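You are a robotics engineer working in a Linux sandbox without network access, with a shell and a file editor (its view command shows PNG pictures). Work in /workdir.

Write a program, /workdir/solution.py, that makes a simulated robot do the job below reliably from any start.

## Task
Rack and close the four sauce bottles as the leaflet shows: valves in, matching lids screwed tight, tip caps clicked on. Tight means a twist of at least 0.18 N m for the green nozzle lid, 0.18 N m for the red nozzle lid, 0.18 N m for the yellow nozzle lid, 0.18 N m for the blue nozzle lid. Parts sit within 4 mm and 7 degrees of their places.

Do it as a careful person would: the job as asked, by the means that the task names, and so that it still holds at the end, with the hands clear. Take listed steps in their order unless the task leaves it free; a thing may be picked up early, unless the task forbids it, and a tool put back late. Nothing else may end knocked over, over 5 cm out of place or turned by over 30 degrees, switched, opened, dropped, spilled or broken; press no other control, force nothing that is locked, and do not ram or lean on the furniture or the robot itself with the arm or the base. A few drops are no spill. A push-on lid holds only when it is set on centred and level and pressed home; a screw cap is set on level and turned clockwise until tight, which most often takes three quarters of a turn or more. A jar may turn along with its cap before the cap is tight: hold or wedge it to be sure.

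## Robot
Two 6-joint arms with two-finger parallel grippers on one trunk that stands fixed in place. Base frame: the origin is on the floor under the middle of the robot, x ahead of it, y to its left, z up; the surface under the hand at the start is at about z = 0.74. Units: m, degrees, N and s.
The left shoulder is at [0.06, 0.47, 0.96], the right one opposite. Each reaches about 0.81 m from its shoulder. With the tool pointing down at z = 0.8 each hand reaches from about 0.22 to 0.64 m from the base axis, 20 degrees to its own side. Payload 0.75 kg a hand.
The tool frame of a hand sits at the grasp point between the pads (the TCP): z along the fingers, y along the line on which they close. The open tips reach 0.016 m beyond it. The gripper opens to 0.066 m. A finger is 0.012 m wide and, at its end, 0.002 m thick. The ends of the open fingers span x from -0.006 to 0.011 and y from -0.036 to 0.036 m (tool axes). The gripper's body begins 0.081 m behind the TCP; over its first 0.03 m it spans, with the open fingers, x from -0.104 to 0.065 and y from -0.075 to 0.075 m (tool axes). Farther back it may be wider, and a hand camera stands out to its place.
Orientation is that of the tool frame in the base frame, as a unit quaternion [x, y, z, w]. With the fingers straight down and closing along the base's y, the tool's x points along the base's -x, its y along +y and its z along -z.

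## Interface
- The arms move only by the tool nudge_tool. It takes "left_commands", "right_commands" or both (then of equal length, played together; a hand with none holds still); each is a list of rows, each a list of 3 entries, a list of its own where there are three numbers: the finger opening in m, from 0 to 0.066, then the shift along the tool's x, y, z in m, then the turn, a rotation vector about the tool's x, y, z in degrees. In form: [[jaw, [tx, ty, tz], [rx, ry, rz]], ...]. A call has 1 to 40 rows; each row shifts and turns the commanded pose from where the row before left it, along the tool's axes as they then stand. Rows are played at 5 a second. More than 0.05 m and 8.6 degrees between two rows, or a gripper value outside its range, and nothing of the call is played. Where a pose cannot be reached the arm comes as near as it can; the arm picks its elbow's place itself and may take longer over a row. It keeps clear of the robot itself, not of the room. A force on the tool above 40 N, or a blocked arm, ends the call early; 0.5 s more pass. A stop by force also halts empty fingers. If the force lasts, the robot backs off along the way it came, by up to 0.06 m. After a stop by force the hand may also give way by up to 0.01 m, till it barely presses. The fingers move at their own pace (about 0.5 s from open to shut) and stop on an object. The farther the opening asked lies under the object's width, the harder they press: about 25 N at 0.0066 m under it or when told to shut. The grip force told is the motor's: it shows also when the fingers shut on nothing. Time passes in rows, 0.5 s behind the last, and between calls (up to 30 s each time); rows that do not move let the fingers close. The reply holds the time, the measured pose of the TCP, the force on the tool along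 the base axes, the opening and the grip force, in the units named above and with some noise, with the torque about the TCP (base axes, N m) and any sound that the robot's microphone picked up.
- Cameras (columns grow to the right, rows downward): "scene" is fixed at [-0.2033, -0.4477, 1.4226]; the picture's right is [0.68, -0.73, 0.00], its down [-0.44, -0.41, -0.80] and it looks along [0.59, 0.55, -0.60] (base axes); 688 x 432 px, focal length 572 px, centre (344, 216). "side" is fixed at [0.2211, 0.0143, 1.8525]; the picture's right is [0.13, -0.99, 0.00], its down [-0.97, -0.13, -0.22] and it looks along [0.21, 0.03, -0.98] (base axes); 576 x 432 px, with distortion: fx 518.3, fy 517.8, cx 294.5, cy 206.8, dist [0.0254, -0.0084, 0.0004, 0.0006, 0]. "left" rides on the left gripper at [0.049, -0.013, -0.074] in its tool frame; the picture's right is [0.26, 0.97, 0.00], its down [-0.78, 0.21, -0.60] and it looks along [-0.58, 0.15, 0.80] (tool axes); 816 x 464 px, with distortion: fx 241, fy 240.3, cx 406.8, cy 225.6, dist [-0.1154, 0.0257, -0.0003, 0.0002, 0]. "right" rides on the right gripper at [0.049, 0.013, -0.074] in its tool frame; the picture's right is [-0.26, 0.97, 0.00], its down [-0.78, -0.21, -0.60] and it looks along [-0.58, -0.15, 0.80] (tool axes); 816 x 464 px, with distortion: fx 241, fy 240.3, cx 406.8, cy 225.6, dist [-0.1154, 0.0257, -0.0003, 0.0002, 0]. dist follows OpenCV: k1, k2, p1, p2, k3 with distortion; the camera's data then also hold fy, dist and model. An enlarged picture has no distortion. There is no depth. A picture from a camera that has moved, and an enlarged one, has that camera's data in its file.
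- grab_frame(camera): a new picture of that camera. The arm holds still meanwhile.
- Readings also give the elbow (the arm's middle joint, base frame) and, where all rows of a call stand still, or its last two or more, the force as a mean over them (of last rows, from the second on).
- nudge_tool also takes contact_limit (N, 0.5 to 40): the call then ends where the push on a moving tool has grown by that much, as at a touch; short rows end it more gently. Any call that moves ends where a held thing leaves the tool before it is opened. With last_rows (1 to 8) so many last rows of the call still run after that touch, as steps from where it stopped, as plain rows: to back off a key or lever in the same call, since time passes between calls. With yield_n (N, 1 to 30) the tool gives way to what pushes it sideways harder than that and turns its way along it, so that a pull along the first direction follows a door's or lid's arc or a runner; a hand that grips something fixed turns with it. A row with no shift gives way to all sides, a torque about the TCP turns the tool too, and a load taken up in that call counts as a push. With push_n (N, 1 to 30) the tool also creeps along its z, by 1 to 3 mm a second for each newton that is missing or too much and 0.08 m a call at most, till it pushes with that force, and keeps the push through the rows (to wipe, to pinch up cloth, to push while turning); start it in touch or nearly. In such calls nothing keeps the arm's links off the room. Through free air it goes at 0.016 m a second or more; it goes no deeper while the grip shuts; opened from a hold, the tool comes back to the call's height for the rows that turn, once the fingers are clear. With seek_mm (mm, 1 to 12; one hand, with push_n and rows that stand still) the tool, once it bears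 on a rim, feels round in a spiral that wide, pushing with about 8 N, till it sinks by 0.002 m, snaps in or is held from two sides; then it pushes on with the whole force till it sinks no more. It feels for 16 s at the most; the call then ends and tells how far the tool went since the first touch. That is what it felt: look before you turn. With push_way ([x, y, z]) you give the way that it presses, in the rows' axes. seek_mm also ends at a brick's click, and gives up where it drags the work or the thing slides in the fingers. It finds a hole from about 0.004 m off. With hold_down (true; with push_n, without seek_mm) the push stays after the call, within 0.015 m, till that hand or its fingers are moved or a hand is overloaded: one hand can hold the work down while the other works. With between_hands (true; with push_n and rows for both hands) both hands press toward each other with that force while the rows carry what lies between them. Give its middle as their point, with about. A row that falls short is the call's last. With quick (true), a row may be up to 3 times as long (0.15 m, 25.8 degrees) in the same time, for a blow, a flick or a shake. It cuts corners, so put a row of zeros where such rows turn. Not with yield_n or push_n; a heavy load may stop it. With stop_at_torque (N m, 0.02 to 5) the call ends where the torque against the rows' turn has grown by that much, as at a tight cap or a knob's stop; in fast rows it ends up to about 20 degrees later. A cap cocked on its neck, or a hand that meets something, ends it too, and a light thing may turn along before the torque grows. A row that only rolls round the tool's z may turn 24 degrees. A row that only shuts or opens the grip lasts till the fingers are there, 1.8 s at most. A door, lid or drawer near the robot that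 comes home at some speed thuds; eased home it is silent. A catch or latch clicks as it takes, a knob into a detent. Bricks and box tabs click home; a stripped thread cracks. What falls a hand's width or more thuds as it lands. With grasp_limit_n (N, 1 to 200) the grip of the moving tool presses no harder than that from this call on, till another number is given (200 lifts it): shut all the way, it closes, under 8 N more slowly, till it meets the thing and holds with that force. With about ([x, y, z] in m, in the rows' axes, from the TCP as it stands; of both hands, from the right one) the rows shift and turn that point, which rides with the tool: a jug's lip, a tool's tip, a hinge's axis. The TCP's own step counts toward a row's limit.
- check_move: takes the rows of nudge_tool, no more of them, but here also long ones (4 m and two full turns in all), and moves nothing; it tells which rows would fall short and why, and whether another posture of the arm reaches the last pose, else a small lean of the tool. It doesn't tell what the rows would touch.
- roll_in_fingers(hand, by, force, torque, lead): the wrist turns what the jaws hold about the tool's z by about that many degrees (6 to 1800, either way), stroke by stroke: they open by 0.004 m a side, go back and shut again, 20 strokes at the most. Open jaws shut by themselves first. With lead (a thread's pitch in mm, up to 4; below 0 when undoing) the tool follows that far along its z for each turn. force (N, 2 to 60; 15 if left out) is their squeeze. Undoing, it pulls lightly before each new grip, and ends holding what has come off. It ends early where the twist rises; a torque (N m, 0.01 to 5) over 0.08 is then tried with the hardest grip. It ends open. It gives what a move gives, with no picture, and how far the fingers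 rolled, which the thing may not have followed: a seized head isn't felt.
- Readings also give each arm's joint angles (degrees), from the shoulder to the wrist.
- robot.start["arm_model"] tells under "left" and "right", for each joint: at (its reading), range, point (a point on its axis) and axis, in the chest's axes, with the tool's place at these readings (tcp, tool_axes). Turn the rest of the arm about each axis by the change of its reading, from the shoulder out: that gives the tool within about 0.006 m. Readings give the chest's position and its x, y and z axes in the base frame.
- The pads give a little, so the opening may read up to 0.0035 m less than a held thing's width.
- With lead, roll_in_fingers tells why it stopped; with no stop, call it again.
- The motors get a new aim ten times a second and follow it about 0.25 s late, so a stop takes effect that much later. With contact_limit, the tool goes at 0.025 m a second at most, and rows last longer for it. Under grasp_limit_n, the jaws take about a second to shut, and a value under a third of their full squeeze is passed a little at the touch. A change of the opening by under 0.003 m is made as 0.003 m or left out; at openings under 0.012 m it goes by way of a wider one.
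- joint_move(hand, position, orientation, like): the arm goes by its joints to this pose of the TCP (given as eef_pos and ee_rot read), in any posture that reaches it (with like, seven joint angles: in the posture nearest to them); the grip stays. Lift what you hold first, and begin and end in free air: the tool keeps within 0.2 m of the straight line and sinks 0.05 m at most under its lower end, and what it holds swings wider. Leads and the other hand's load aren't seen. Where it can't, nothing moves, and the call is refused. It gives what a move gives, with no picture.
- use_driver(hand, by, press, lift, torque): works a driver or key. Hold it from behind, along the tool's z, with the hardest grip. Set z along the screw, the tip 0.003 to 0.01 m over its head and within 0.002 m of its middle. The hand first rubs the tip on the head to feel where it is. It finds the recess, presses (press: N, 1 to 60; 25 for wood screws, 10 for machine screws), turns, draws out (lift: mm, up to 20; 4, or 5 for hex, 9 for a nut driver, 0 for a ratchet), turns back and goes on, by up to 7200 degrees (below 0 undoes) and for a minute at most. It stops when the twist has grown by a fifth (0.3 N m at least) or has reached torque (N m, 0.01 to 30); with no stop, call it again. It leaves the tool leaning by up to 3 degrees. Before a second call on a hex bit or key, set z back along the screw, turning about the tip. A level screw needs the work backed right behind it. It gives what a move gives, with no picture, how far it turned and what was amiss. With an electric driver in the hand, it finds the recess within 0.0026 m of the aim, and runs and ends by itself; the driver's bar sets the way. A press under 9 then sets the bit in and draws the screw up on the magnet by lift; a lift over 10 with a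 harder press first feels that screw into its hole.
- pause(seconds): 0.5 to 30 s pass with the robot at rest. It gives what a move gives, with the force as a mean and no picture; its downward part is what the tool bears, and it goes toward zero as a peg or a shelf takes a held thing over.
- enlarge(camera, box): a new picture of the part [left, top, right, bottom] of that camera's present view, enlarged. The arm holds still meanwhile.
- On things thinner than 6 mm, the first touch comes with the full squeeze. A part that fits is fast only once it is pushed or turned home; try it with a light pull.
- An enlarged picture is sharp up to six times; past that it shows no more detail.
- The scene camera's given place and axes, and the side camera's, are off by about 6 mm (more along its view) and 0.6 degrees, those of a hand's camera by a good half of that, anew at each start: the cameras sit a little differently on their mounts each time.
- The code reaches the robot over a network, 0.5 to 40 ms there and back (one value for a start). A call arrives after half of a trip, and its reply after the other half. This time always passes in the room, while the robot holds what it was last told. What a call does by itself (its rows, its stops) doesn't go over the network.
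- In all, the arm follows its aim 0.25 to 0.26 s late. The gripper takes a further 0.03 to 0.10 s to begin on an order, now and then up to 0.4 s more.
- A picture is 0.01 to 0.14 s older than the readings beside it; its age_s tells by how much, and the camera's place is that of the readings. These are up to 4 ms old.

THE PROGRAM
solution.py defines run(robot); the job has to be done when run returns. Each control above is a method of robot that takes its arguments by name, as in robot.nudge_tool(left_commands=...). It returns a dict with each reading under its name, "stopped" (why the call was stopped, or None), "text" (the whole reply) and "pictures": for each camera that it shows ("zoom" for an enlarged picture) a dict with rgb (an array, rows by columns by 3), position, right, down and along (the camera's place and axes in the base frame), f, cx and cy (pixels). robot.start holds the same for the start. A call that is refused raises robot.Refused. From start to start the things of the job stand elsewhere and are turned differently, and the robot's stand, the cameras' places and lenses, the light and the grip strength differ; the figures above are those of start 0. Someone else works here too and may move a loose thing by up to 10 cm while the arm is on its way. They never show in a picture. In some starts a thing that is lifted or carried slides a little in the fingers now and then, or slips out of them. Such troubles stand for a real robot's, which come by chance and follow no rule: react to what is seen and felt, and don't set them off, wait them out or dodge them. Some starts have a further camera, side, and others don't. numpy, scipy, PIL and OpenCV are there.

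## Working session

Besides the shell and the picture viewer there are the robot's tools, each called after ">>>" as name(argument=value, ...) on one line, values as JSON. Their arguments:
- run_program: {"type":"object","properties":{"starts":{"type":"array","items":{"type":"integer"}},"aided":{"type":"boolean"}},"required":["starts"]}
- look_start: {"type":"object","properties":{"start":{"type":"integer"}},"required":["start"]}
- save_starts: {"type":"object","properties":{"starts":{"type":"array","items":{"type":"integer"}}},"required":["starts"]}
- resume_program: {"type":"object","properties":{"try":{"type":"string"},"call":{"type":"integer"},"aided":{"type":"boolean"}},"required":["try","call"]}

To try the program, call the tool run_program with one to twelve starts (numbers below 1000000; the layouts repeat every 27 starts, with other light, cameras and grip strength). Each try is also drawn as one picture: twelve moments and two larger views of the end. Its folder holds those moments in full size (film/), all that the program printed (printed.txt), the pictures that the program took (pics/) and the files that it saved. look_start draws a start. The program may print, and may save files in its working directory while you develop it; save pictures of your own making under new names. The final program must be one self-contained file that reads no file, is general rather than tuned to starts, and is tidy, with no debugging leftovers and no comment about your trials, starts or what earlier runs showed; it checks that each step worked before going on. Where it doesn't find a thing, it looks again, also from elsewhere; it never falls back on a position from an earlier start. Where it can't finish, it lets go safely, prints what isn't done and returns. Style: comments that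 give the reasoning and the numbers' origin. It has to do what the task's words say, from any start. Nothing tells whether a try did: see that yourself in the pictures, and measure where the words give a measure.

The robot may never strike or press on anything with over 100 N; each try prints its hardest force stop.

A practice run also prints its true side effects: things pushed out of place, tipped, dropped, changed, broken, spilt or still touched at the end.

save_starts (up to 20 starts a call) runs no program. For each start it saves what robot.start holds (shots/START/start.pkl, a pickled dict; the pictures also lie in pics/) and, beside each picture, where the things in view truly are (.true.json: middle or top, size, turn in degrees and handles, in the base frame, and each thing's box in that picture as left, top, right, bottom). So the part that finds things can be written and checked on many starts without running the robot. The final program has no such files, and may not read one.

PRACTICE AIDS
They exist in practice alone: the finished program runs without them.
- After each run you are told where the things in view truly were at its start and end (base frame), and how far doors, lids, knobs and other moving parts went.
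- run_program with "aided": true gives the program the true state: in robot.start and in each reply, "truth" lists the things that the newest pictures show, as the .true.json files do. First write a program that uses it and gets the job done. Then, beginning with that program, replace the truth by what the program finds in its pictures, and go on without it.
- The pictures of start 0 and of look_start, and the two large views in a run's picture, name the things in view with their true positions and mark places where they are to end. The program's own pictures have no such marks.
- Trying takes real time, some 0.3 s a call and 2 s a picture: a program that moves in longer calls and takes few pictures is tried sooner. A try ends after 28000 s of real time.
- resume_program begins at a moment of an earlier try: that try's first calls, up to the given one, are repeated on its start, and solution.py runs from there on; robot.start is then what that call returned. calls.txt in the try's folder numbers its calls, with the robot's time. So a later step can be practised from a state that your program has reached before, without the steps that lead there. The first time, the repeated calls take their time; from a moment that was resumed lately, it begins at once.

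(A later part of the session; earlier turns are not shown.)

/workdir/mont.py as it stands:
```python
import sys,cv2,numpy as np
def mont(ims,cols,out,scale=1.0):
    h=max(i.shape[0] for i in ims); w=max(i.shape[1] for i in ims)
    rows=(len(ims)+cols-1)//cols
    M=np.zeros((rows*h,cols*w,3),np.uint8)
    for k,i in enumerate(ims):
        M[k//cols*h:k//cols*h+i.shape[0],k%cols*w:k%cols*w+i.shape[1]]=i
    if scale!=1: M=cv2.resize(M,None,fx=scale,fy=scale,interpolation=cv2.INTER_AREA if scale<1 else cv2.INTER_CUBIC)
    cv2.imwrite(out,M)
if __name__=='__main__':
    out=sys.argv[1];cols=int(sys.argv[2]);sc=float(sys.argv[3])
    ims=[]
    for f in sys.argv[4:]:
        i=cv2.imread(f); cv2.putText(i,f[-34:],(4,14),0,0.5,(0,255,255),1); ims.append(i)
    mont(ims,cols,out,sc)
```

View /workdir/v/a.png

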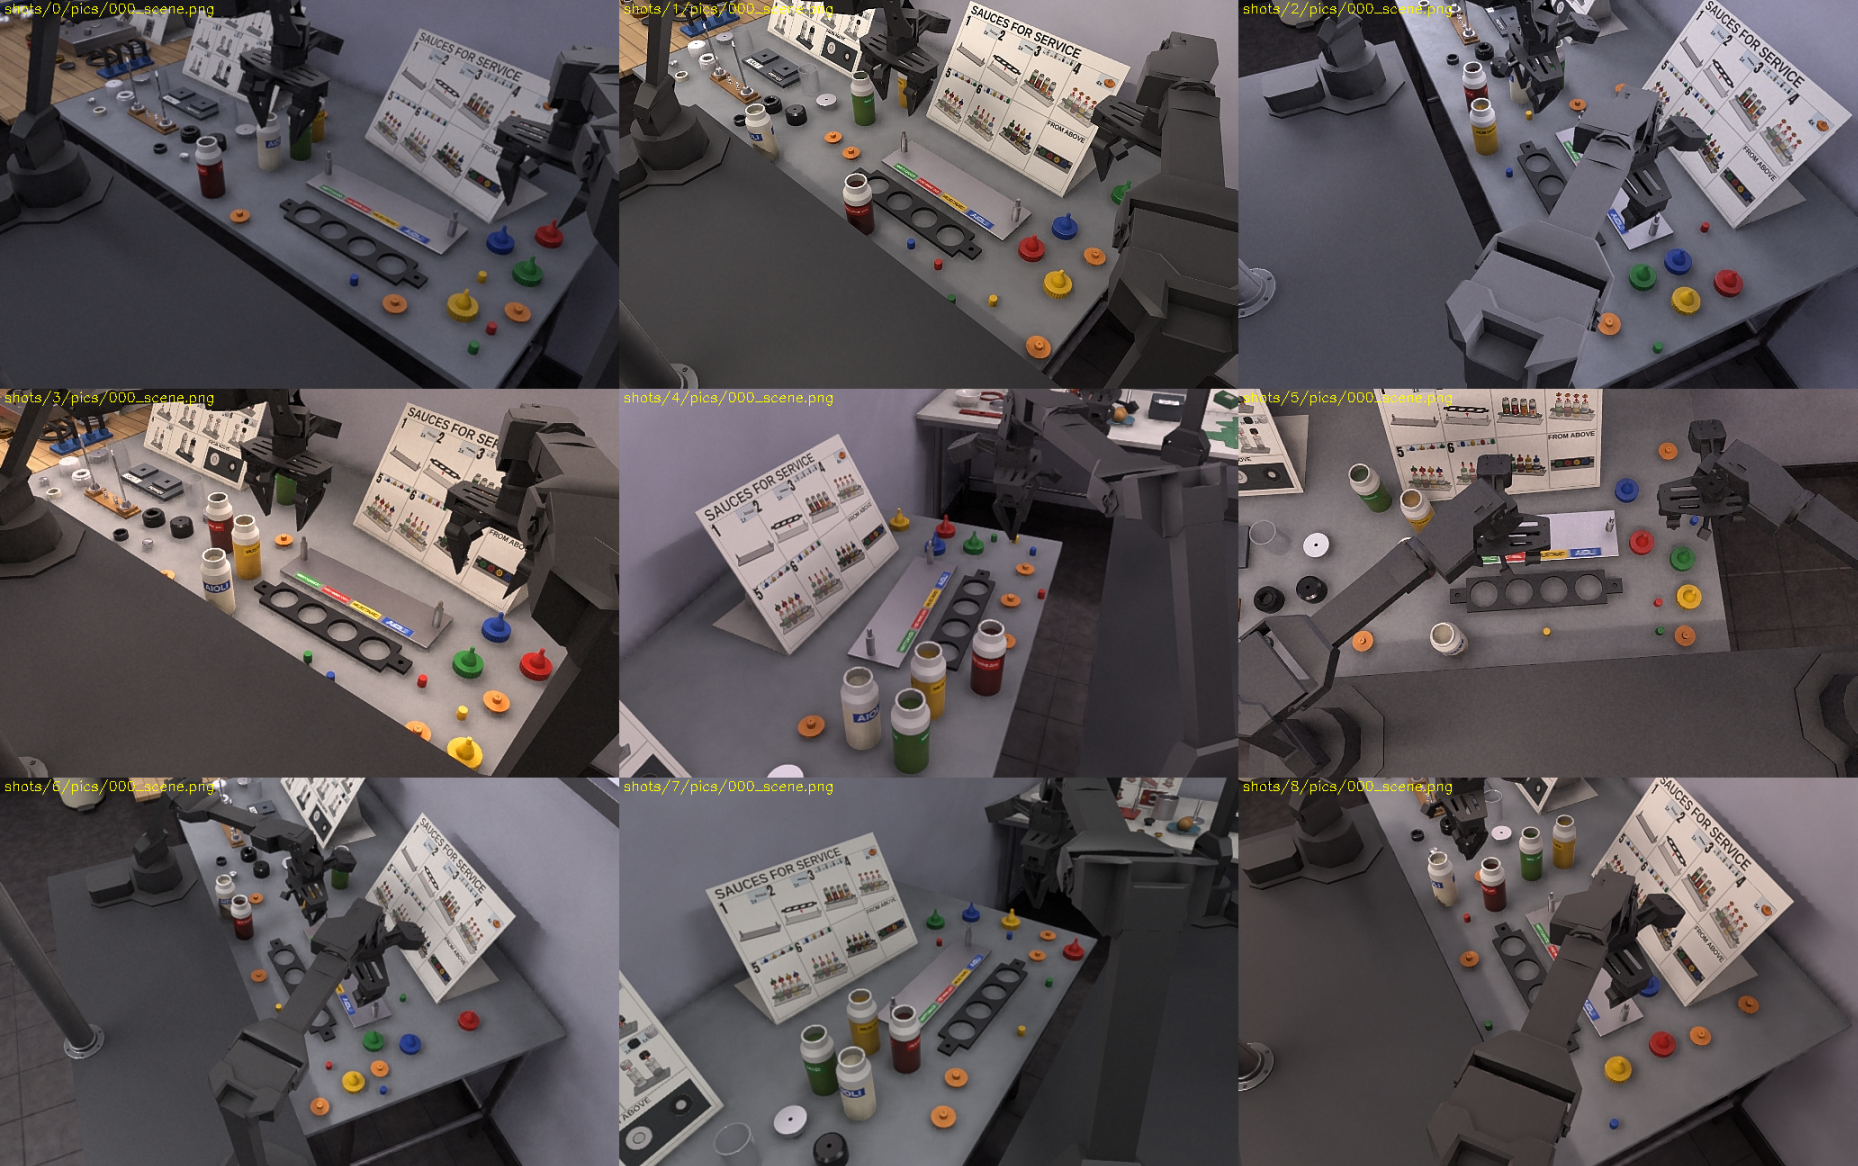

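View /workdir/v/b.png

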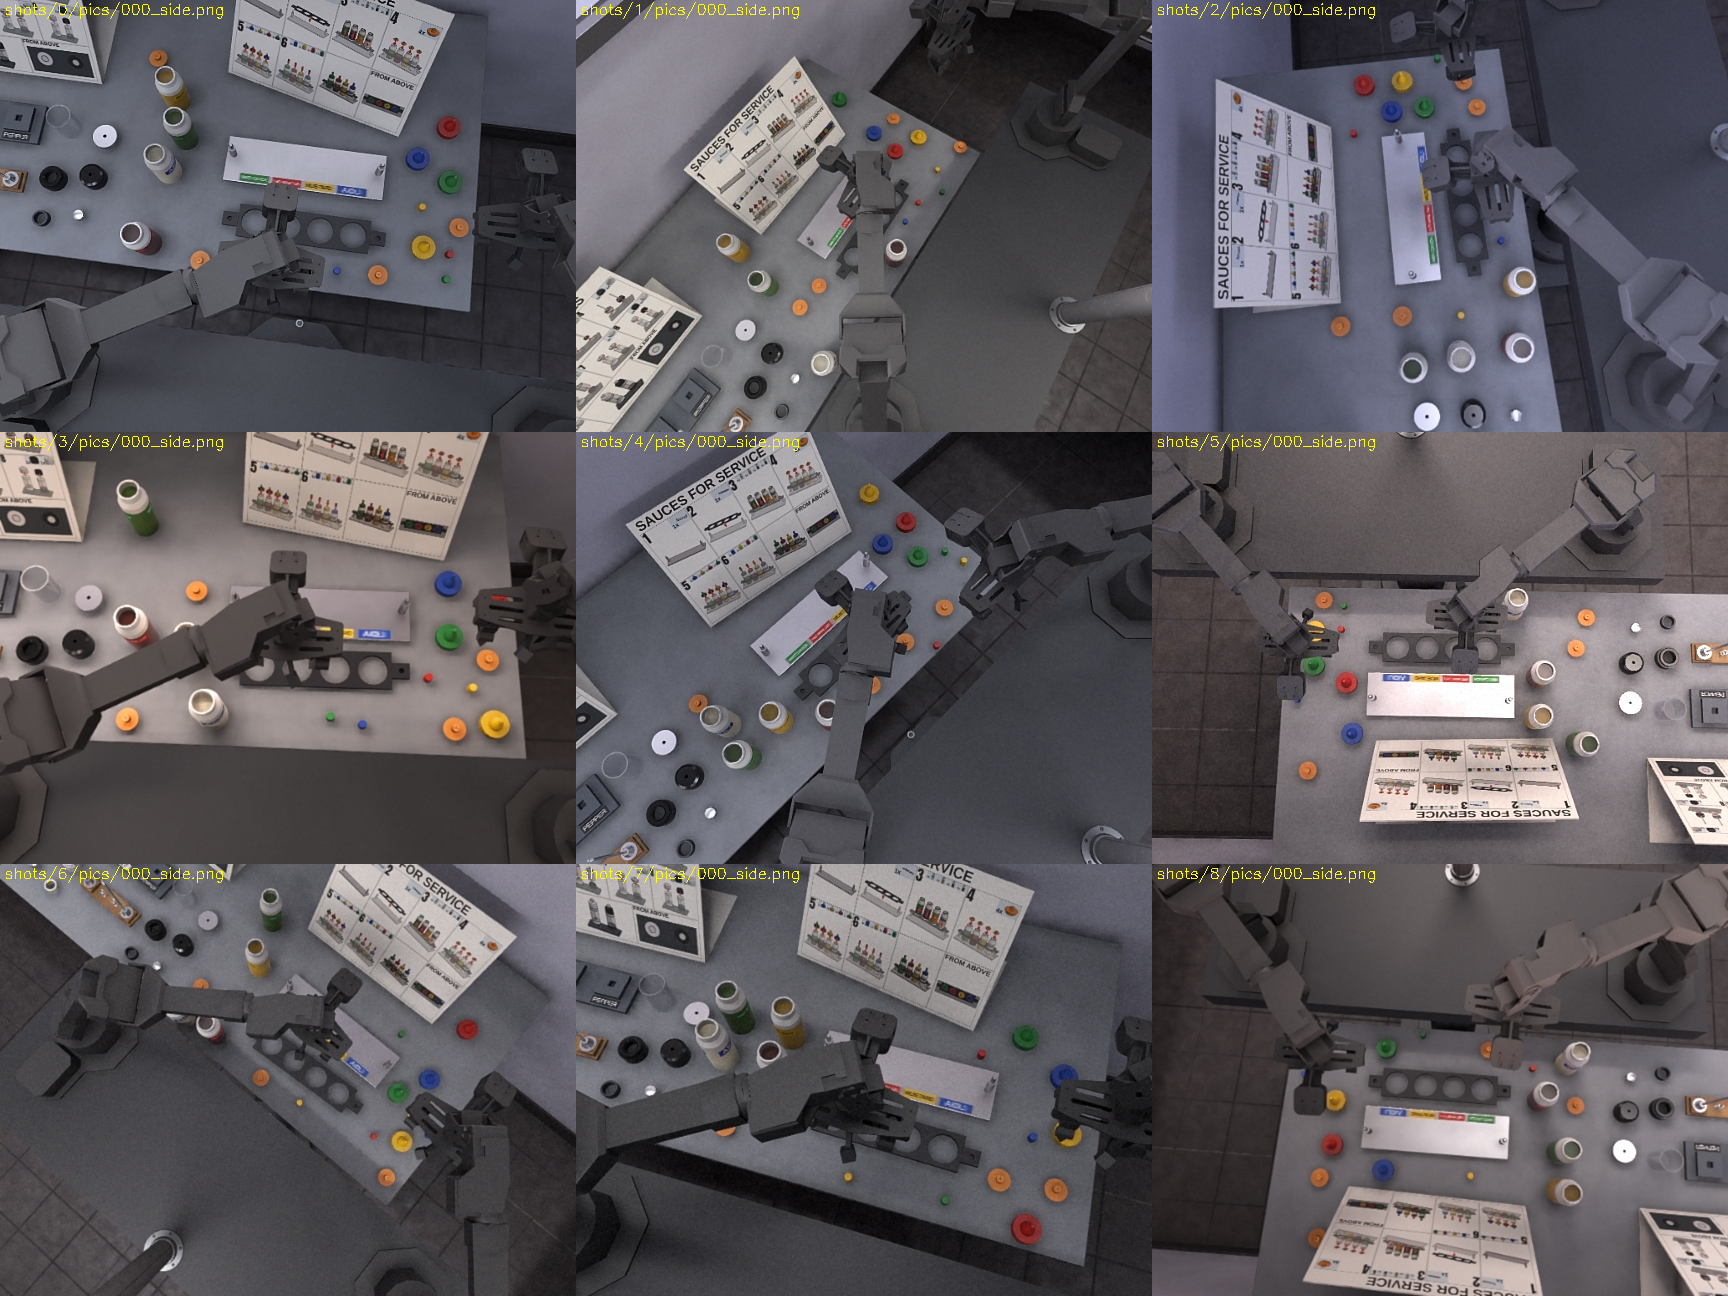

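```bash
cd /workdir; cat > solution.py <<'E'
import numpy as np
def run(robot):
    r=robot.enlarge(camera='scene',box=[400,25,640,250]); print(r['text']); print({k:(v if k!='rgb' else v.shape) for k,v in r['pictures']['zoom'].items()})
    robot.enlarge(camera='side',box=[225,0,345,90])
    robot.enlarge(camera='side',box=[335,0,455,90])
    robot.enlarge(camera='side',box=[225,40,345,130])
    robot.enlarge(camera='side',box=[320,50,440,140])
    robot.enlarge(camera='scene',box=[330,170,450,260])
    robot.enlarge(camera='scene',box=[440,200,560,290])
    robot.enlarge(camera='scene',box=[300,210,420,300])
    robot.enlarge(camera='scene',box=[490,290,610,400])
    robot.enlarge(camera='scene',box=[190,140,310,260])
    robot.enlarge(camera='right',box=[360,30,496,170])
    r=robot.grab_frame(camera='right'); print(r['text']); print(r.keys())
    print([m for m in dir(robot) if not m.startswith('_')])
E
```

```text
(no output)
```

>>> run_program(starts=[0], aided=true)

```text
start 0: the program ran to its end; ended at 1 s after 12 calls; force stops 0; side effects: none; picture: runs/003_start0/film.png
truly, at the start (base frame, m): black bottle plate middle [0.417, 0.021, 0.745], turned -90.0 degrees; mint sauce bottle middle [0.587, 0.31, 0.807], turned -117.0 degrees; drip valve middle [0.318, 0.231, 0.751], turned -141.0 degrees; red wine jus bottle middle [0.341, 0.347, 0.807], turned 67.0 degrees; drip valve middle [0.77, 0.408, 0.751], turned 109.0 degrees; mustard bottle middle [0.673, 0.344, 0.807], turned 174.0 degrees; drip valve middle [0.338, -0.148, 0.751], turned -113.0 degrees; aioli bottle middle [0.505, 0.334, 0.807], turned 2.0 degrees; drip valve middle [0.463, -0.312, 0.751], turned 29.0 degrees; green nozzle lid middle [0.562, -0.286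, 0.767], turned -78.0 degrees; green tip cap middle [0.348, -0.292, 0.75], turned 124.0 degrees; red nozzle lid middle [0.69, -0.274, 0.767], turned 0.0 degrees; red tip cap middle [0.402, -0.295, 0.75], turned -111.0 degrees; yellow nozzle lid middle [0.409, -0.238, 0.767], turned -99.0 degrees; yellow tip cap middle [0.497, -0.229, 0.75], turned -113.0 degrees; blue nozzle lid middle [0.607, -0.211, 0.767], turned -100.0 degrees
truly, at the end (base frame, m): black bottle plate middle [0.417, 0.021, 0.745], turned -90.0 degrees; mint sauce bottle middle [0.587, 0.31, 0.807], turned -117.0 degrees; drip valve middle [0.318, 0.231, 0.751], turned -141.0 degrees; red wine jus bottle middle [0.341, 0.347, 0.807], turned 67.0 degrees; drip valve middle [0.77, 0.408, 0.751], turned 109.0 degrees; mustard bottle middle [0.673, 0.344, 0.807], turned 174.0 degrees; drip valve middle [0.338, -0.148, 0.751], turned -113.0 degrees; aioli bottle middle [0.505, 0.334, 0.807], turned 2.0 degrees; drip valve middle [0.463, -0.312, 0.751], turned 29.0 degrees; green nozzle lid middle [0.562, -0.286, 0.767], turned -78.0 degrees; green tip cap middle [0.348, -0.292, 0.75], turned 124.0 degrees; red nozzle lid middle [0.69, -0.274, 0.767], turned 0.0 degrees; red tip cap middle [0.402, -0.295, 0.75], turned -111.0 degrees; yellow nozzle lid middle [0.409, -0.238, 0.767], turned -99.0 degrees; yellow tip cap middle [0.497, -0.229, 0.75], turned -113.0 degrees; blue nozzle lid middle [0.607, -0.211, 0.767], turned -100.0 degrees
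1.92 times; it has an f, cx and cy of its own
{'position': array([-0.2033, -0.4477,  1.4226]), 'right': array([ 0.6796, -0.7335,  0.    ]), 'down': array([-0.4379, -0.4057, -0.8022]), 'along': array([ 0.5885,  0.5452, -0.597 ]), 'f': 1097.5, 'cx': 27.5, 'cy': 366.7, 'age_s': 0.104, 'rgb': (432, 688, 3)}
taken
dict_keys(['stopped', 'text', 'taken', 'truth', 'pictures'])
['Refused', 'start']
```

```bash
cd /workdir; ls -R runs | head -80; cat runs/003_start0/calls.txt; python3 mont.py v/a.png 3 1 $(ls runs/003_start0/pics/*zoom*.png | head -5)
```

```text
runs:
003_start0

runs/003_start0:
calls.txt
film
film.png
pics
printed.txt
solution.py

runs/003_start0/film:
00_0s.png
01_0s.png
02_0s.png
03_0s.png
04_0s.png
05_0s.png
06_1s.png
07_1s.png
08_1s.png
09_1s.png
10_1s.png
11_1s.png

runs/003_start0/pics:
000_left.json
000_left.png
000_right.json
000_right.png
000_scene.json
000_scene.png
000_side.json
000_side.png
001_zoom.json
001_zoom.png
002_zoom.json
002_zoom.png
003_zoom.json
003_zoom.png
004_zoom.json
004_zoom.png
005_zoom.json
005_zoom.png
006_zoom.json
006_zoom.png
007_zoom.json
007_zoom.png
008_zoom.json
008_zoom.png
009_zoom.json
009_zoom.png
010_zoom.json
010_zoom.png
011_zoom.json
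011_zoom.png
012_right.json
012_right.png
1 0.1 s enlarge
2 0.1 s enlarge
3 0.1 s enlarge
4 0.2 s enlarge
5 0.2 s enlarge
6 0.2 s enlarge
7 0.3 s enlarge
8 0.3 s enlarge
9 0.4 s enlarge
10 0.4 s enlarge
11 0.5 s enlarge
12 0.5 s grab_frame
```

View /workdir/v/a.png

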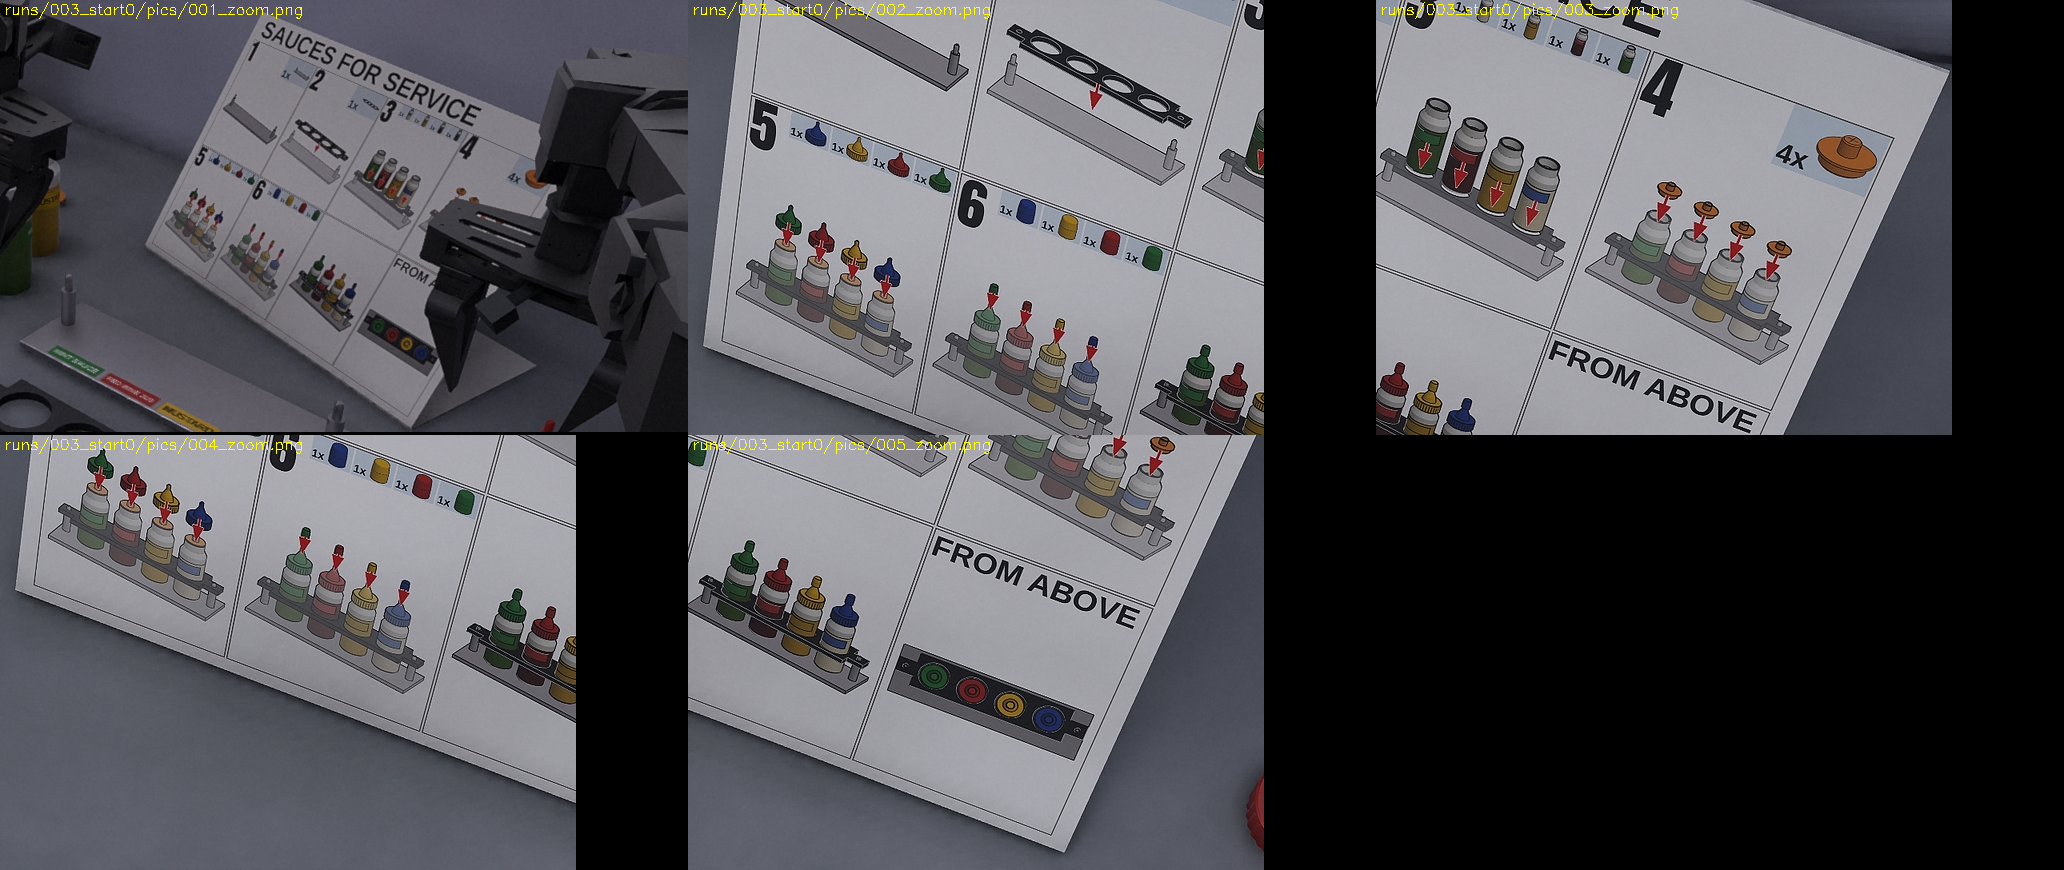

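```bash
cd /workdir; python3 mont.py v/a.png 3 1 $(ls runs/003_start0/pics/*zoom*.png | tail -6); python3 mont.py v/b.png 6 0.55 shots/{9,10,11,12,13,14,15,16,17,18,19,20,21,22,23,24,25,26}/pics/000_side.png
```

```text
(no output)
```

View /workdir/v/a.png

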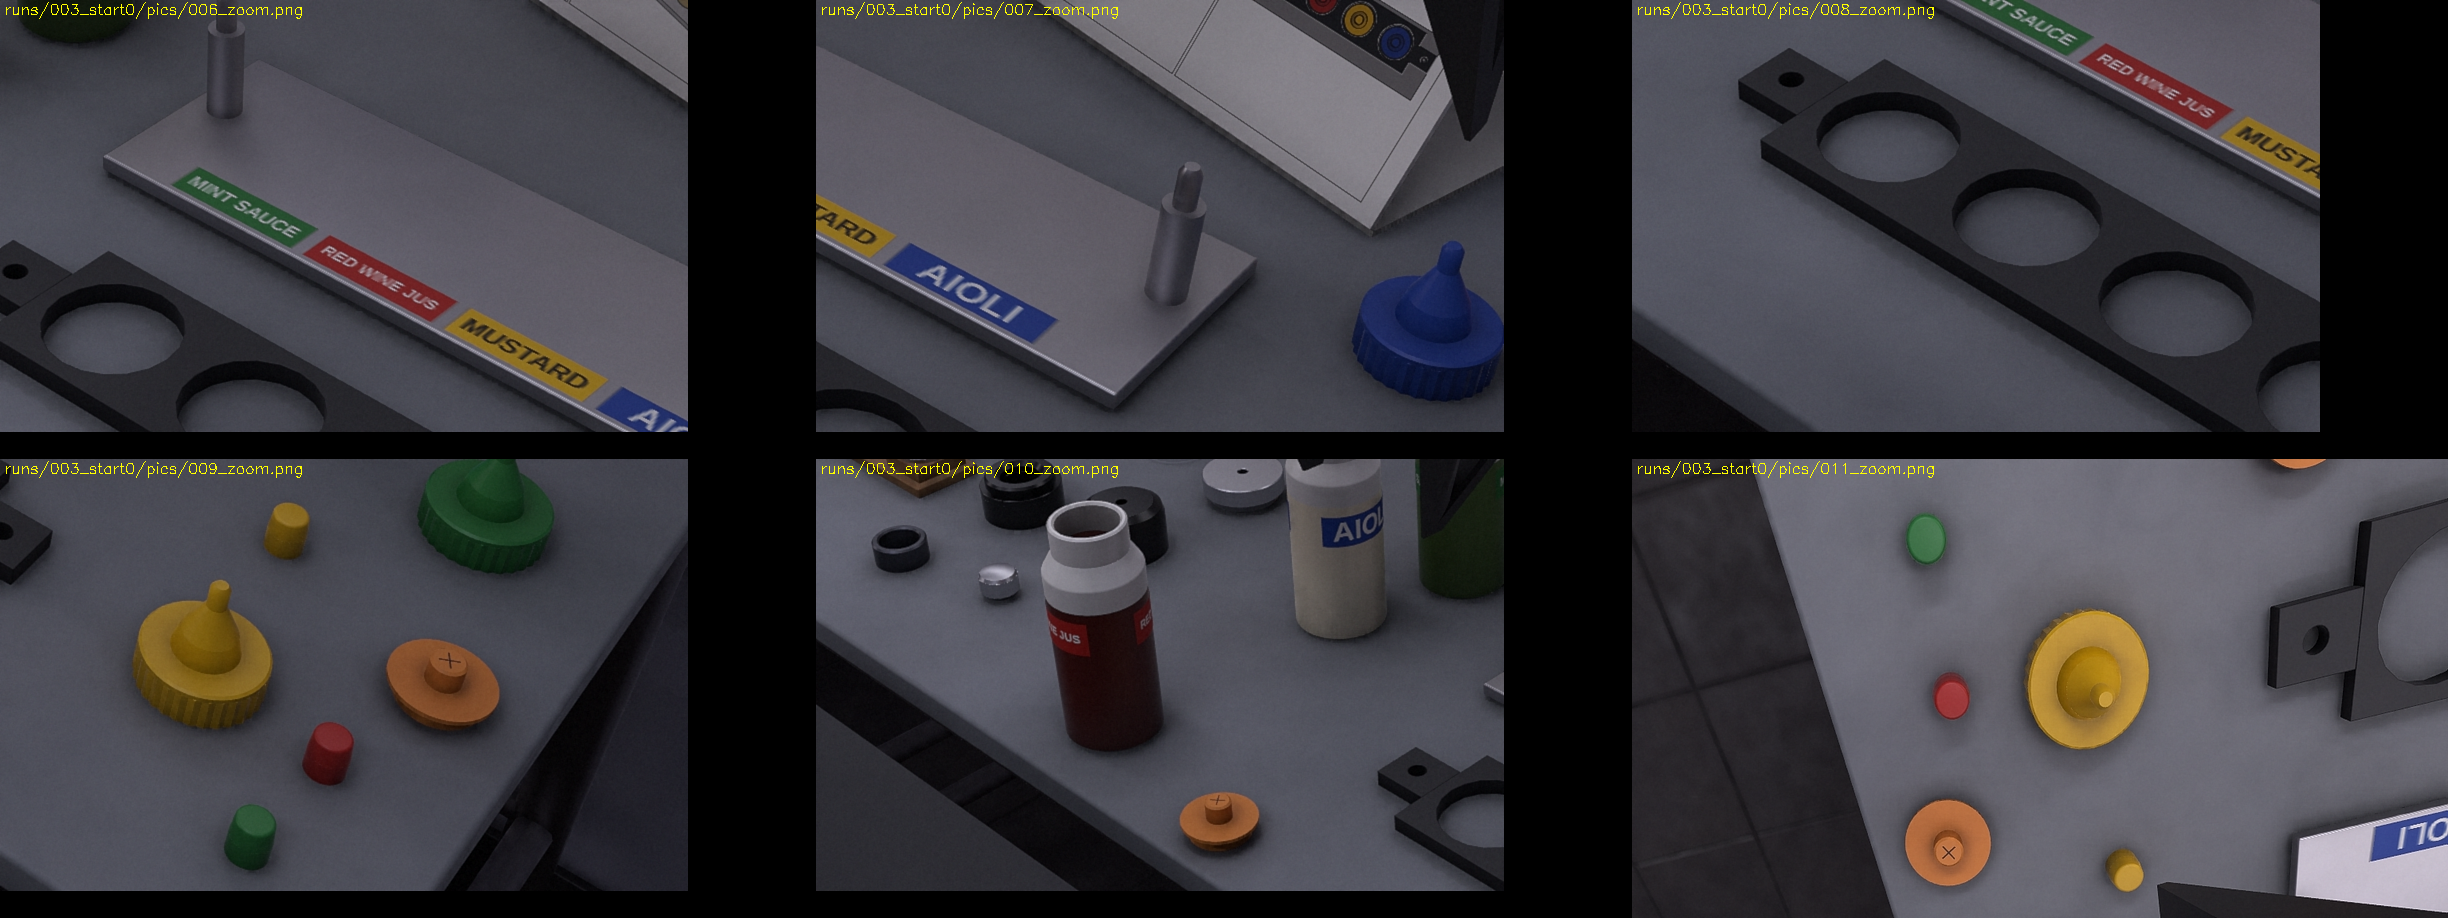

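View /workdir/v/b.png

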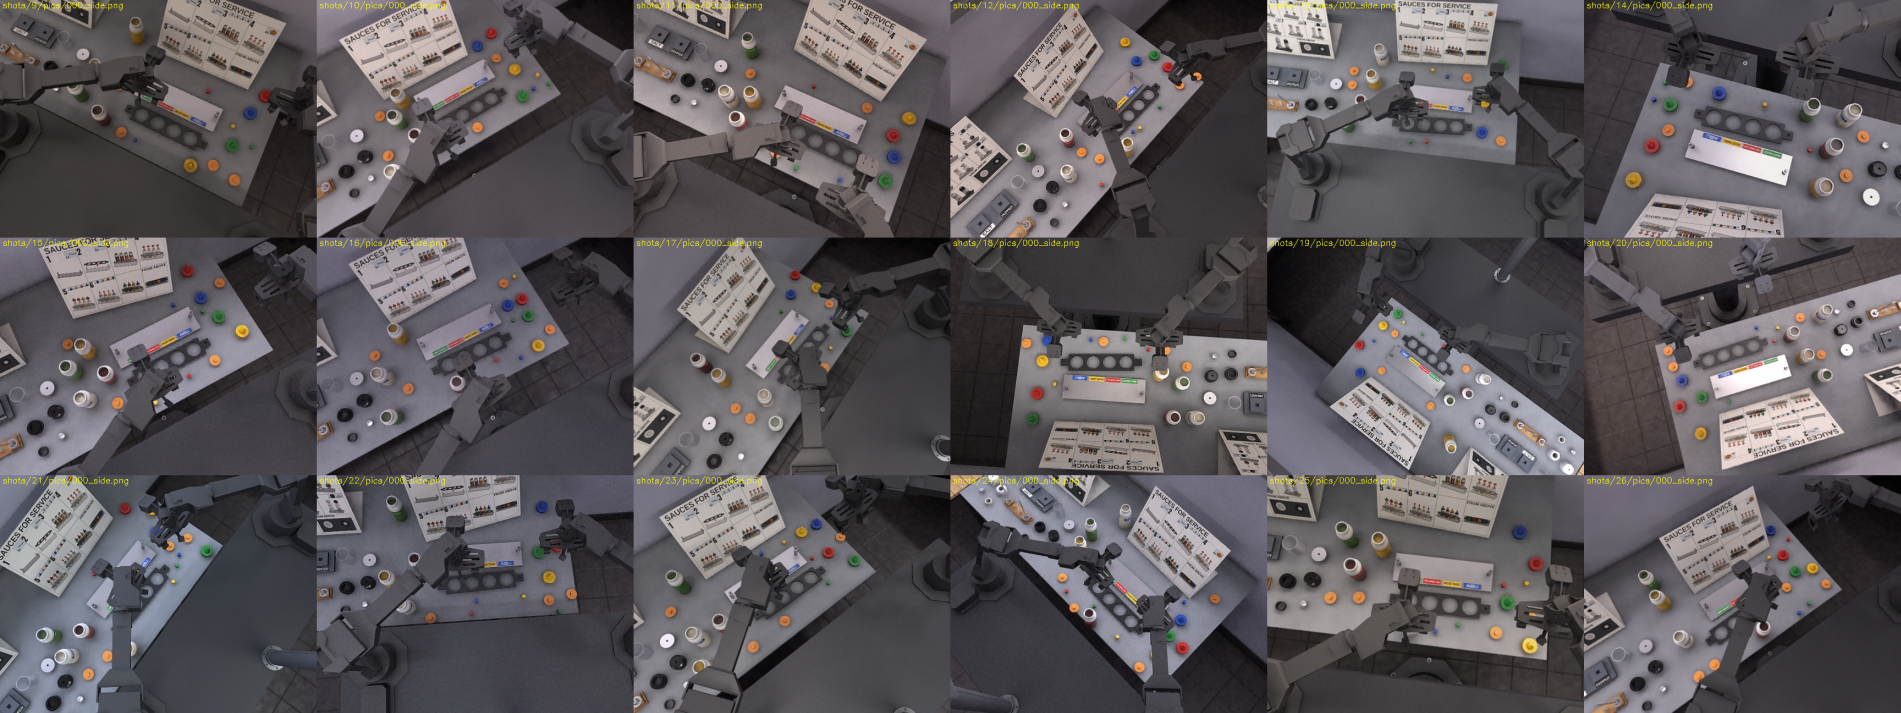

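```bash
cd /workdir; python3 - <<'E'
import json,glob,pickle,numpy as np
for s in range(27):
    st=pickle.load(open(f'shots/{s}/start.pkl','rb'))
    m=st['arm_model']
    out=[]
    for h in ('left','right'):
        p=np.array(m[h]['point']); t=np.array(m[h]['tcp'])
        out.append((p[1].tolist(), round(np.linalg.norm(p[3]-p[1]),4), round(np.linalg.norm(p[5]-p[3]),4), round(np.linalg.norm(t-p[5]),4)))
    print(s,st['chest position'],out, st['pictures']['left']['f'], st['pictures']['left']['rgb'].shape, st['pictures']['scene']['rgb'].shape,st['pictures']['scene']['f'])
E
```

```text
0 [-0.0, -0.0002, 0.9598] [([0.06, 0.47, 0.0], np.float64(0.3058), np.float64(0.2999), np.float64(0.1997)), ([0.06, -0.47, 0.0], np.float64(0.3059), np.float64(0.3), np.float64(0.1997))] 241.0 (464, 816, 3) (432, 688, 3) 571.6
1 [-0.0001, 0.0001, 0.9601] [([0.06, 0.47, 0.0], np.float64(0.3059), np.float64(0.3), np.float64(0.1997)), ([0.06, -0.47, 0.0], np.float64(0.3058), np.float64(0.3001), np.float64(0.1997))] 241.0 (464, 816, 3) (432, 688, 3) 556.1
2 [-0.0001, 0.0001, 0.9601] [([0.06, 0.47, 0.0], np.float64(0.3058), np.float64(0.3001), np.float64(0.1997)), ([0.06, -0.47, 0.0], np.float64(0.3058), np.float64(0.3), np.float64(0.1997))] 241.0 (464, 816, 3) (432, 688, 3) 538.4
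3 [-0.0, 0.0002, 0.9601] [([0.06, 0.47, 0.0], np.float64(0.3059), np.float64(0.3), np.float64(0.1998)), ([0.06, -0.47, 0.0], np.float64(0.3059), np.float64(0.3), np.float64(0.1997))] 241.0 (464, 816, 3) (432, 688, 3) 564.6
4 [0.0003, -0.0001, 0.96] [([0.06, 0.47, 0.0], np.float64(0.3059), np.float64(0.3), np.float64(0.1997)), ([0.06, -0.47, 0.0], np.float64(0.3059), np.float64(0.3), np.float64(0.1997))] 241.0 (464, 816, 3) (432, 688, 3) 586.6
5 [0.0001, -0.0002, 0.96] [([0.06, 0.47, 0.0], np.float64(0.3059), np.float64(0.3), np.float64(0.1997)), ([0.06, -0.47, 0.0], np.float64(0.3058), np.float64(0.3), np.float64(0.1998))] 241.0 (464, 816, 3) (432, 688, 3) 593.5
6 [-0.0, 0.0, 0.96] [([0.06, 0.47, 0.0], np.float64(0.3059), np.float64(0.3), np.float64(0.1998)), ([0.06, -0.47, 0.0], np.float64(0.3058), np.float64(0.3), np.float64(0.1997))] 241.0 (464, 816, 3) (432, 688, 3) 593.5
7 [0.0001, -0.0001, 0.96] [([0.06, 0.47, 0.0], np.float64(0.3059), np.float64(0.3), np.float64(0.1997)), ([0.06, -0.47, 0.0], np.float64(0.3059), np.float64(0.3), np.float64(0.1997))] 241.0 (464, 816, 3) (432, 688, 3) 481.3
8 [0.0001, -0.0001, 0.96] [([0.06, 0.47, 0.0], np.float64(0.3059), np.float64(0.3), np.float64(0.1997)), ([0.06, -0.47, 0.0], np.float64(0.3058), np.float64(0.3), np.float64(0.1998))] 241.0 (464, 816, 3) (432, 688, 3) 552.4
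9 [0.0001, -0.0001, 0.9599] [([0.06, 0.47, 0.0], np.float64(0.3059), np.float64(0.3), np.float64(0.1997)), ([0.06, -0.47, 0.0], np.float64(0.3058), np.float64(0.3), np.float64(0.1997))] 241.0 (464, 816, 3) (432, 688, 3) 564.8
10 [0.0001, 0.0001, 0.96] [([0.06, 0.47, 0.0], np.float64(0.3058), np.float64(0.3), np.float64(0.1997)), ([0.06, -0.47, 0.0], np.float64(0.3058), np.float64(0.3), np.float64(0.1998))] 241.0 (464, 816, 3) (432, 688, 3) 593.5
11 [0.0002, 0.0003, 0.9599] [([0.06, 0.47, 0.0], np.float64(0.3059), np.float64(0.3), np.float64(0.1997)), ([0.06, -0.47, 0.0], np.float64(0.3058), np.float64(0.3), np.float64(0.1997))] 241.0 (464, 816, 3) (432, 688, 3) 593.5
12 [0.0001, 0.0001, 0.9602] [([0.06, 0.47, 0.0], np.float64(0.3059), np.float64(0.3), np.float64(0.1997)), ([0.06, -0.47, 0.0], np.float64(0.3058), np.float64(0.3), np.float64(0.1997))] 241.0 (464, 816, 3) (432, 688, 3) 422.1
13 [-0.0, 0.0, 0.9601] [([0.06, 0.47, 0.0], np.float64(0.3058), np.float64(0.3), np.float64(0.1997)), ([0.06, -0.47, 0.0], np.float64(0.3059), np.float64(0.3), np.float64(0.1997))] 241.0 (464, 816, 3) (432, 688, 3) 510.0
14 [-0.0002, -0.0, 0.9599] [([0.06, 0.47, 0.0], np.float64(0.3059), np.float64(0.3), np.float64(0.1997)), ([0.06, -0.47, 0.0], np.float64(0.3059), np.float64(0.3), np.float64(0.1997))] 241.0 (464, 816, 3) (432, 688, 3) 455.2
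15 [-0.0, -0.0001, 0.9599] [([0.06, 0.47, 0.0], np.float64(0.3058), np.float64(0.3), np.float64(0.1997)), ([0.06, -0.47, 0.0], np.float64(0.3059), np.float64(0.3001), np.float64(0.1997))] 241.0 (464, 816, 3) (432, 688, 3) 502.6
16 [0.0001, -0.0, 0.96] [([0.06, 0.47, 0.0], np.float64(0.3059), np.float64(0.3), np.float64(0.1997)), ([0.06, -0.47, 0.0], np.float64(0.3058), np.float64(0.3), np.float64(0.1998))] 241.0 (464, 816, 3) (432, 688, 3) 593.5
17 [0.0001, -0.0002, 0.9602] [([0.06, 0.47, 0.0], np.float64(0.3058), np.float64(0.3001), np.float64(0.1997)), ([0.06, -0.47, 0.0], np.float64(0.3059), np.float64(0.3), np.float64(0.1997))] 241.0 (464, 816, 3) (432, 688, 3) 493.8
18 [0.0001, -0.0001, 0.9601] [([0.06, 0.47, 0.0], np.float64(0.3059), np.float64(0.3), np.float64(0.1997)), ([0.06, -0.47, 0.0], np.float64(0.3058), np.float64(0.3001), np.float64(0.1997))] 241.0 (464, 816, 3) (432, 688, 3) 497.9
19 [0.0002, -0.0001, 0.96] [([0.06, 0.47, 0.0], np.float64(0.3059), np.float64(0.3), np.float64(0.1997)), ([0.06, -0.47, 0.0], np.float64(0.3058), np.float64(0.3), np.float64(0.1997))] 241.0 (464, 816, 3) (432, 688, 3) 593.5
20 [0.0002, 0.0001, 0.96] [([0.06, 0.47, 0.0], np.float64(0.3059), np.float64(0.3), np.float64(0.1998)), ([0.06, -0.47, 0.0], np.float64(0.3058), np.float64(0.3), np.float64(0.1997))] 241.0 (464, 816, 3) (432, 688, 3) 521.4
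21 [0.0, -0.0, 0.9601] [([0.06, 0.47, 0.0], np.float64(0.3058), np.float64(0.3), np.float64(0.1998)), ([0.06, -0.47, 0.0], np.float64(0.3059), np.float64(0.3), np.float64(0.1997))] 241.0 (464, 816, 3) (432, 688, 3) 438.0
22 [0.0001, 0.0, 0.9599] [([0.06, 0.47, 0.0], np.float64(0.3058), np.float64(0.2999), np.float64(0.1997)), ([0.06, -0.47, 0.0], np.float64(0.3059), np.float64(0.3), np.float64(0.1998))] 241.0 (464, 816, 3) (432, 688, 3) 491.9
23 [0.0, 0.0001, 0.96] [([0.06, 0.47, 0.0], np.float64(0.3059), np.float64(0.3), np.float64(0.1997)), ([0.06, -0.47, 0.0], np.float64(0.3059), np.float64(0.3), np.float64(0.1997))] 241.0 (464, 816, 3) (432, 688, 3) 514.2
24 [-0.0, 0.0001, 0.9601] [([0.06, 0.47, 0.0], np.float64(0.3058), np.float64(0.3), np.float64(0.1997)), ([0.06, -0.47, 0.0], np.float64(0.3059), np.float64(0.3), np.float64(0.1997))] 241.0 (464, 816, 3) (432, 688, 3) 593.5
25 [-0.0, 0.0001, 0.9601] [([0.06, 0.47, 0.0], np.float64(0.3058), np.float64(0.3), np.float64(0.1997)), ([0.06, -0.47, 0.0], np.float64(0.3058), np.float64(0.3), np.float64(0.1997))] 241.0 (464, 816, 3) (432, 688, 3) 593.5
26 [0.0002, -0.0003, 0.9602] [([0.06, 0.47, 0.0], np.float64(0.3058), np.float64(0.3), np.float64(0.1997)), ([0.06, -0.47, 0.0], np.float64(0.3059), np.float64(0.3), np.float64(0.1997))] 241.0 (464, 816, 3) (432, 688, 3) 475.4
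```

View /workdir/runs/003_start0/film.png

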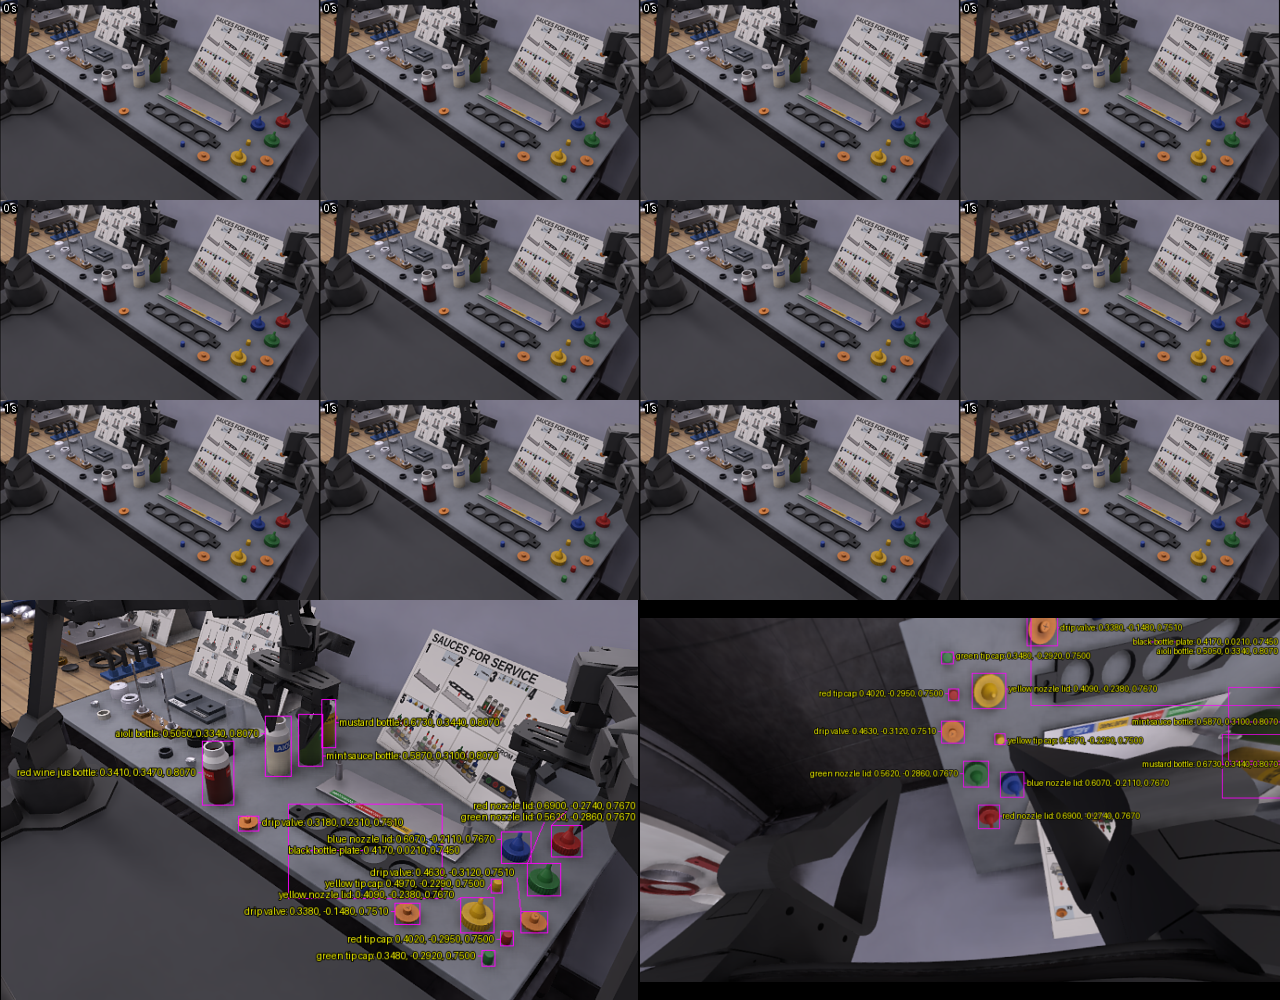

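```bash
cd /workdir; mkdir -p exp; cat > exp/base.py <<'E'
import numpy as np, pickle, os, time
from scipy.spatial.transform import Rotation as Rot
SH={'left':np.array([0.06,0.47,0.96]),'right':np.array([0.06,-0.47,0.96])}
def tool_R(az,tilt):
    az=np.radians(az);t=np.radians(tilt)
    z=np.array([np.sin(t)*np.cos(az),np.sin(t)*np.sin(az),-np.cos(t)])
    y=np.array([-np.sin(az),np.cos(az),0])
    return np.column_stack([np.cross(y,z),y,z])
def az_of(h,p): d=np.array(p)-SH[h]; return np.degrees(np.arctan2(d[1],d[0]))
class X:
    def __init__(s,robot):
        s.r=robot; s.last=robot.start; s.log=[]; s.n=0
        s.cmd={h:s.read(h) for h in SH}; s.jaw={h:0.066 for h in SH}
    def read(s,h): return np.array(s.last[h+'_eef_pos']),Rot.from_quat(s.last[h+'_ee_rot']).as_matrix()
    def call(s,name,**k):
        r=getattr(s.r,name)(**k); s.n+=1
        if 'left_eef_pos' in r: s.last={**s.last,**r}
        s.log.append(dict(n=s.n,name=name,args=k,cmd=dict(s.cmd),state={a:b for a,b in s.last.items() if a not in('pictures','text','truth','arm_model')},text=r['text'],truth=r.get('truth'),
            pics={c:{a:b for a,b in v.items() if a!='rgb'} for c,v in r.get('pictures',{}).items()}))
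        return r
    def rows(s,h,p,R,step=0.03,deg=7,jaw=None,n=1):
        p0,R0=s.cmd[h]; rv=Rot.from_matrix(R0.T@R).as_rotvec()
        n=int(max(n,np.ceil(np.linalg.norm(p-p0)/step),np.ceil(np.degrees(np.linalg.norm(rv))/deg)))
        if jaw is not None: s.jaw[h]=jaw
        out=[[s.jaw[h],((R0@Rot.from_rotvec(rv*i/n).as_matrix()).T@(p-p0)/n).tolist(),np.degrees(rv/n).tolist()] for i in range(n)]
        s.cmd[h]=(np.array(p,float),R); return out
    def go(s,h,p,R=None,step=0.03,jaw=None,**k):
        if R is None: R=s.cmd[h][1]
        rows=s.rows(h,np.array(p,float),R,step,jaw=jaw)
        for i in range(0,len(rows),40): r=s.call('nudge_tool',**{h+'_commands':rows[i:i+40]},**k)
        return r
    def err(s,h):
        p,R=s.read(h);pc,Rc=s.cmd[h]
        return np.round((p-pc)*1000,1),np.round(np.degrees(Rot.from_matrix(R@Rc.T).as_rotvec()),2)
    def save(s): pickle.dump(s.log,open('log.pkl','wb'))
E
cat > exp/e1.py <<'E'
def run(robot):
    print(os.getcwd(), os.path.exists('/workdir/exp'), os.cpu_count())
    x=X(robot); t0=time.time()
    h='right'
    for i in range(3):
        r=x.call('nudge_tool',right_commands=[[0.066,[0,0,0],[0,0,0]]]); print(x.err(h), list(r['pictures']) if 'pictures' in r else None)
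    print(r['text']); print(time.time()-t0)
    x.go('left',[0.3,0.35,1.08],tool_R(-20,10))
    p=np.array([0.40,-0.2,0.95]); R=tool_R(az_of(h,p),30)
    x.go(h,p,R); print('arr',x.err(h))
    x.call('pause',seconds=2); print('pause',x.err(h))
    for ax in range(3):
        for sg in (1,-1,-1,1):
            for i in range(5):
                d=np.zeros(3); d[ax]=0.002*sg
                x.go(h,x.cmd[h][0]+d); print(ax,sg,x.err(h),np.round((x.read(h)[0]-p)*1000,1),x.last[h+'_contact_force'])
    print(time.time()-t0)
    for D in (0.69,0.70,0.71,0.715,0.72,0.73):
        R=tool_R(40,35); q=SH[h]+D*np.array([np.cos(np.radians(40)),np.sin(np.radians(40)),0]); q[2]=0.88
        c=dict(x.cmd); rows=x.rows(h,q,R); x.cmd=c
        w=q-0.1997*R[:,2]
        print(D,np.linalg.norm(w-SH[h]),x.call('check_move',right_commands=rows)['text'])
    x.save()
E
cat exp/base.py exp/e1.py > solution.py
```

```text
(no output)
```

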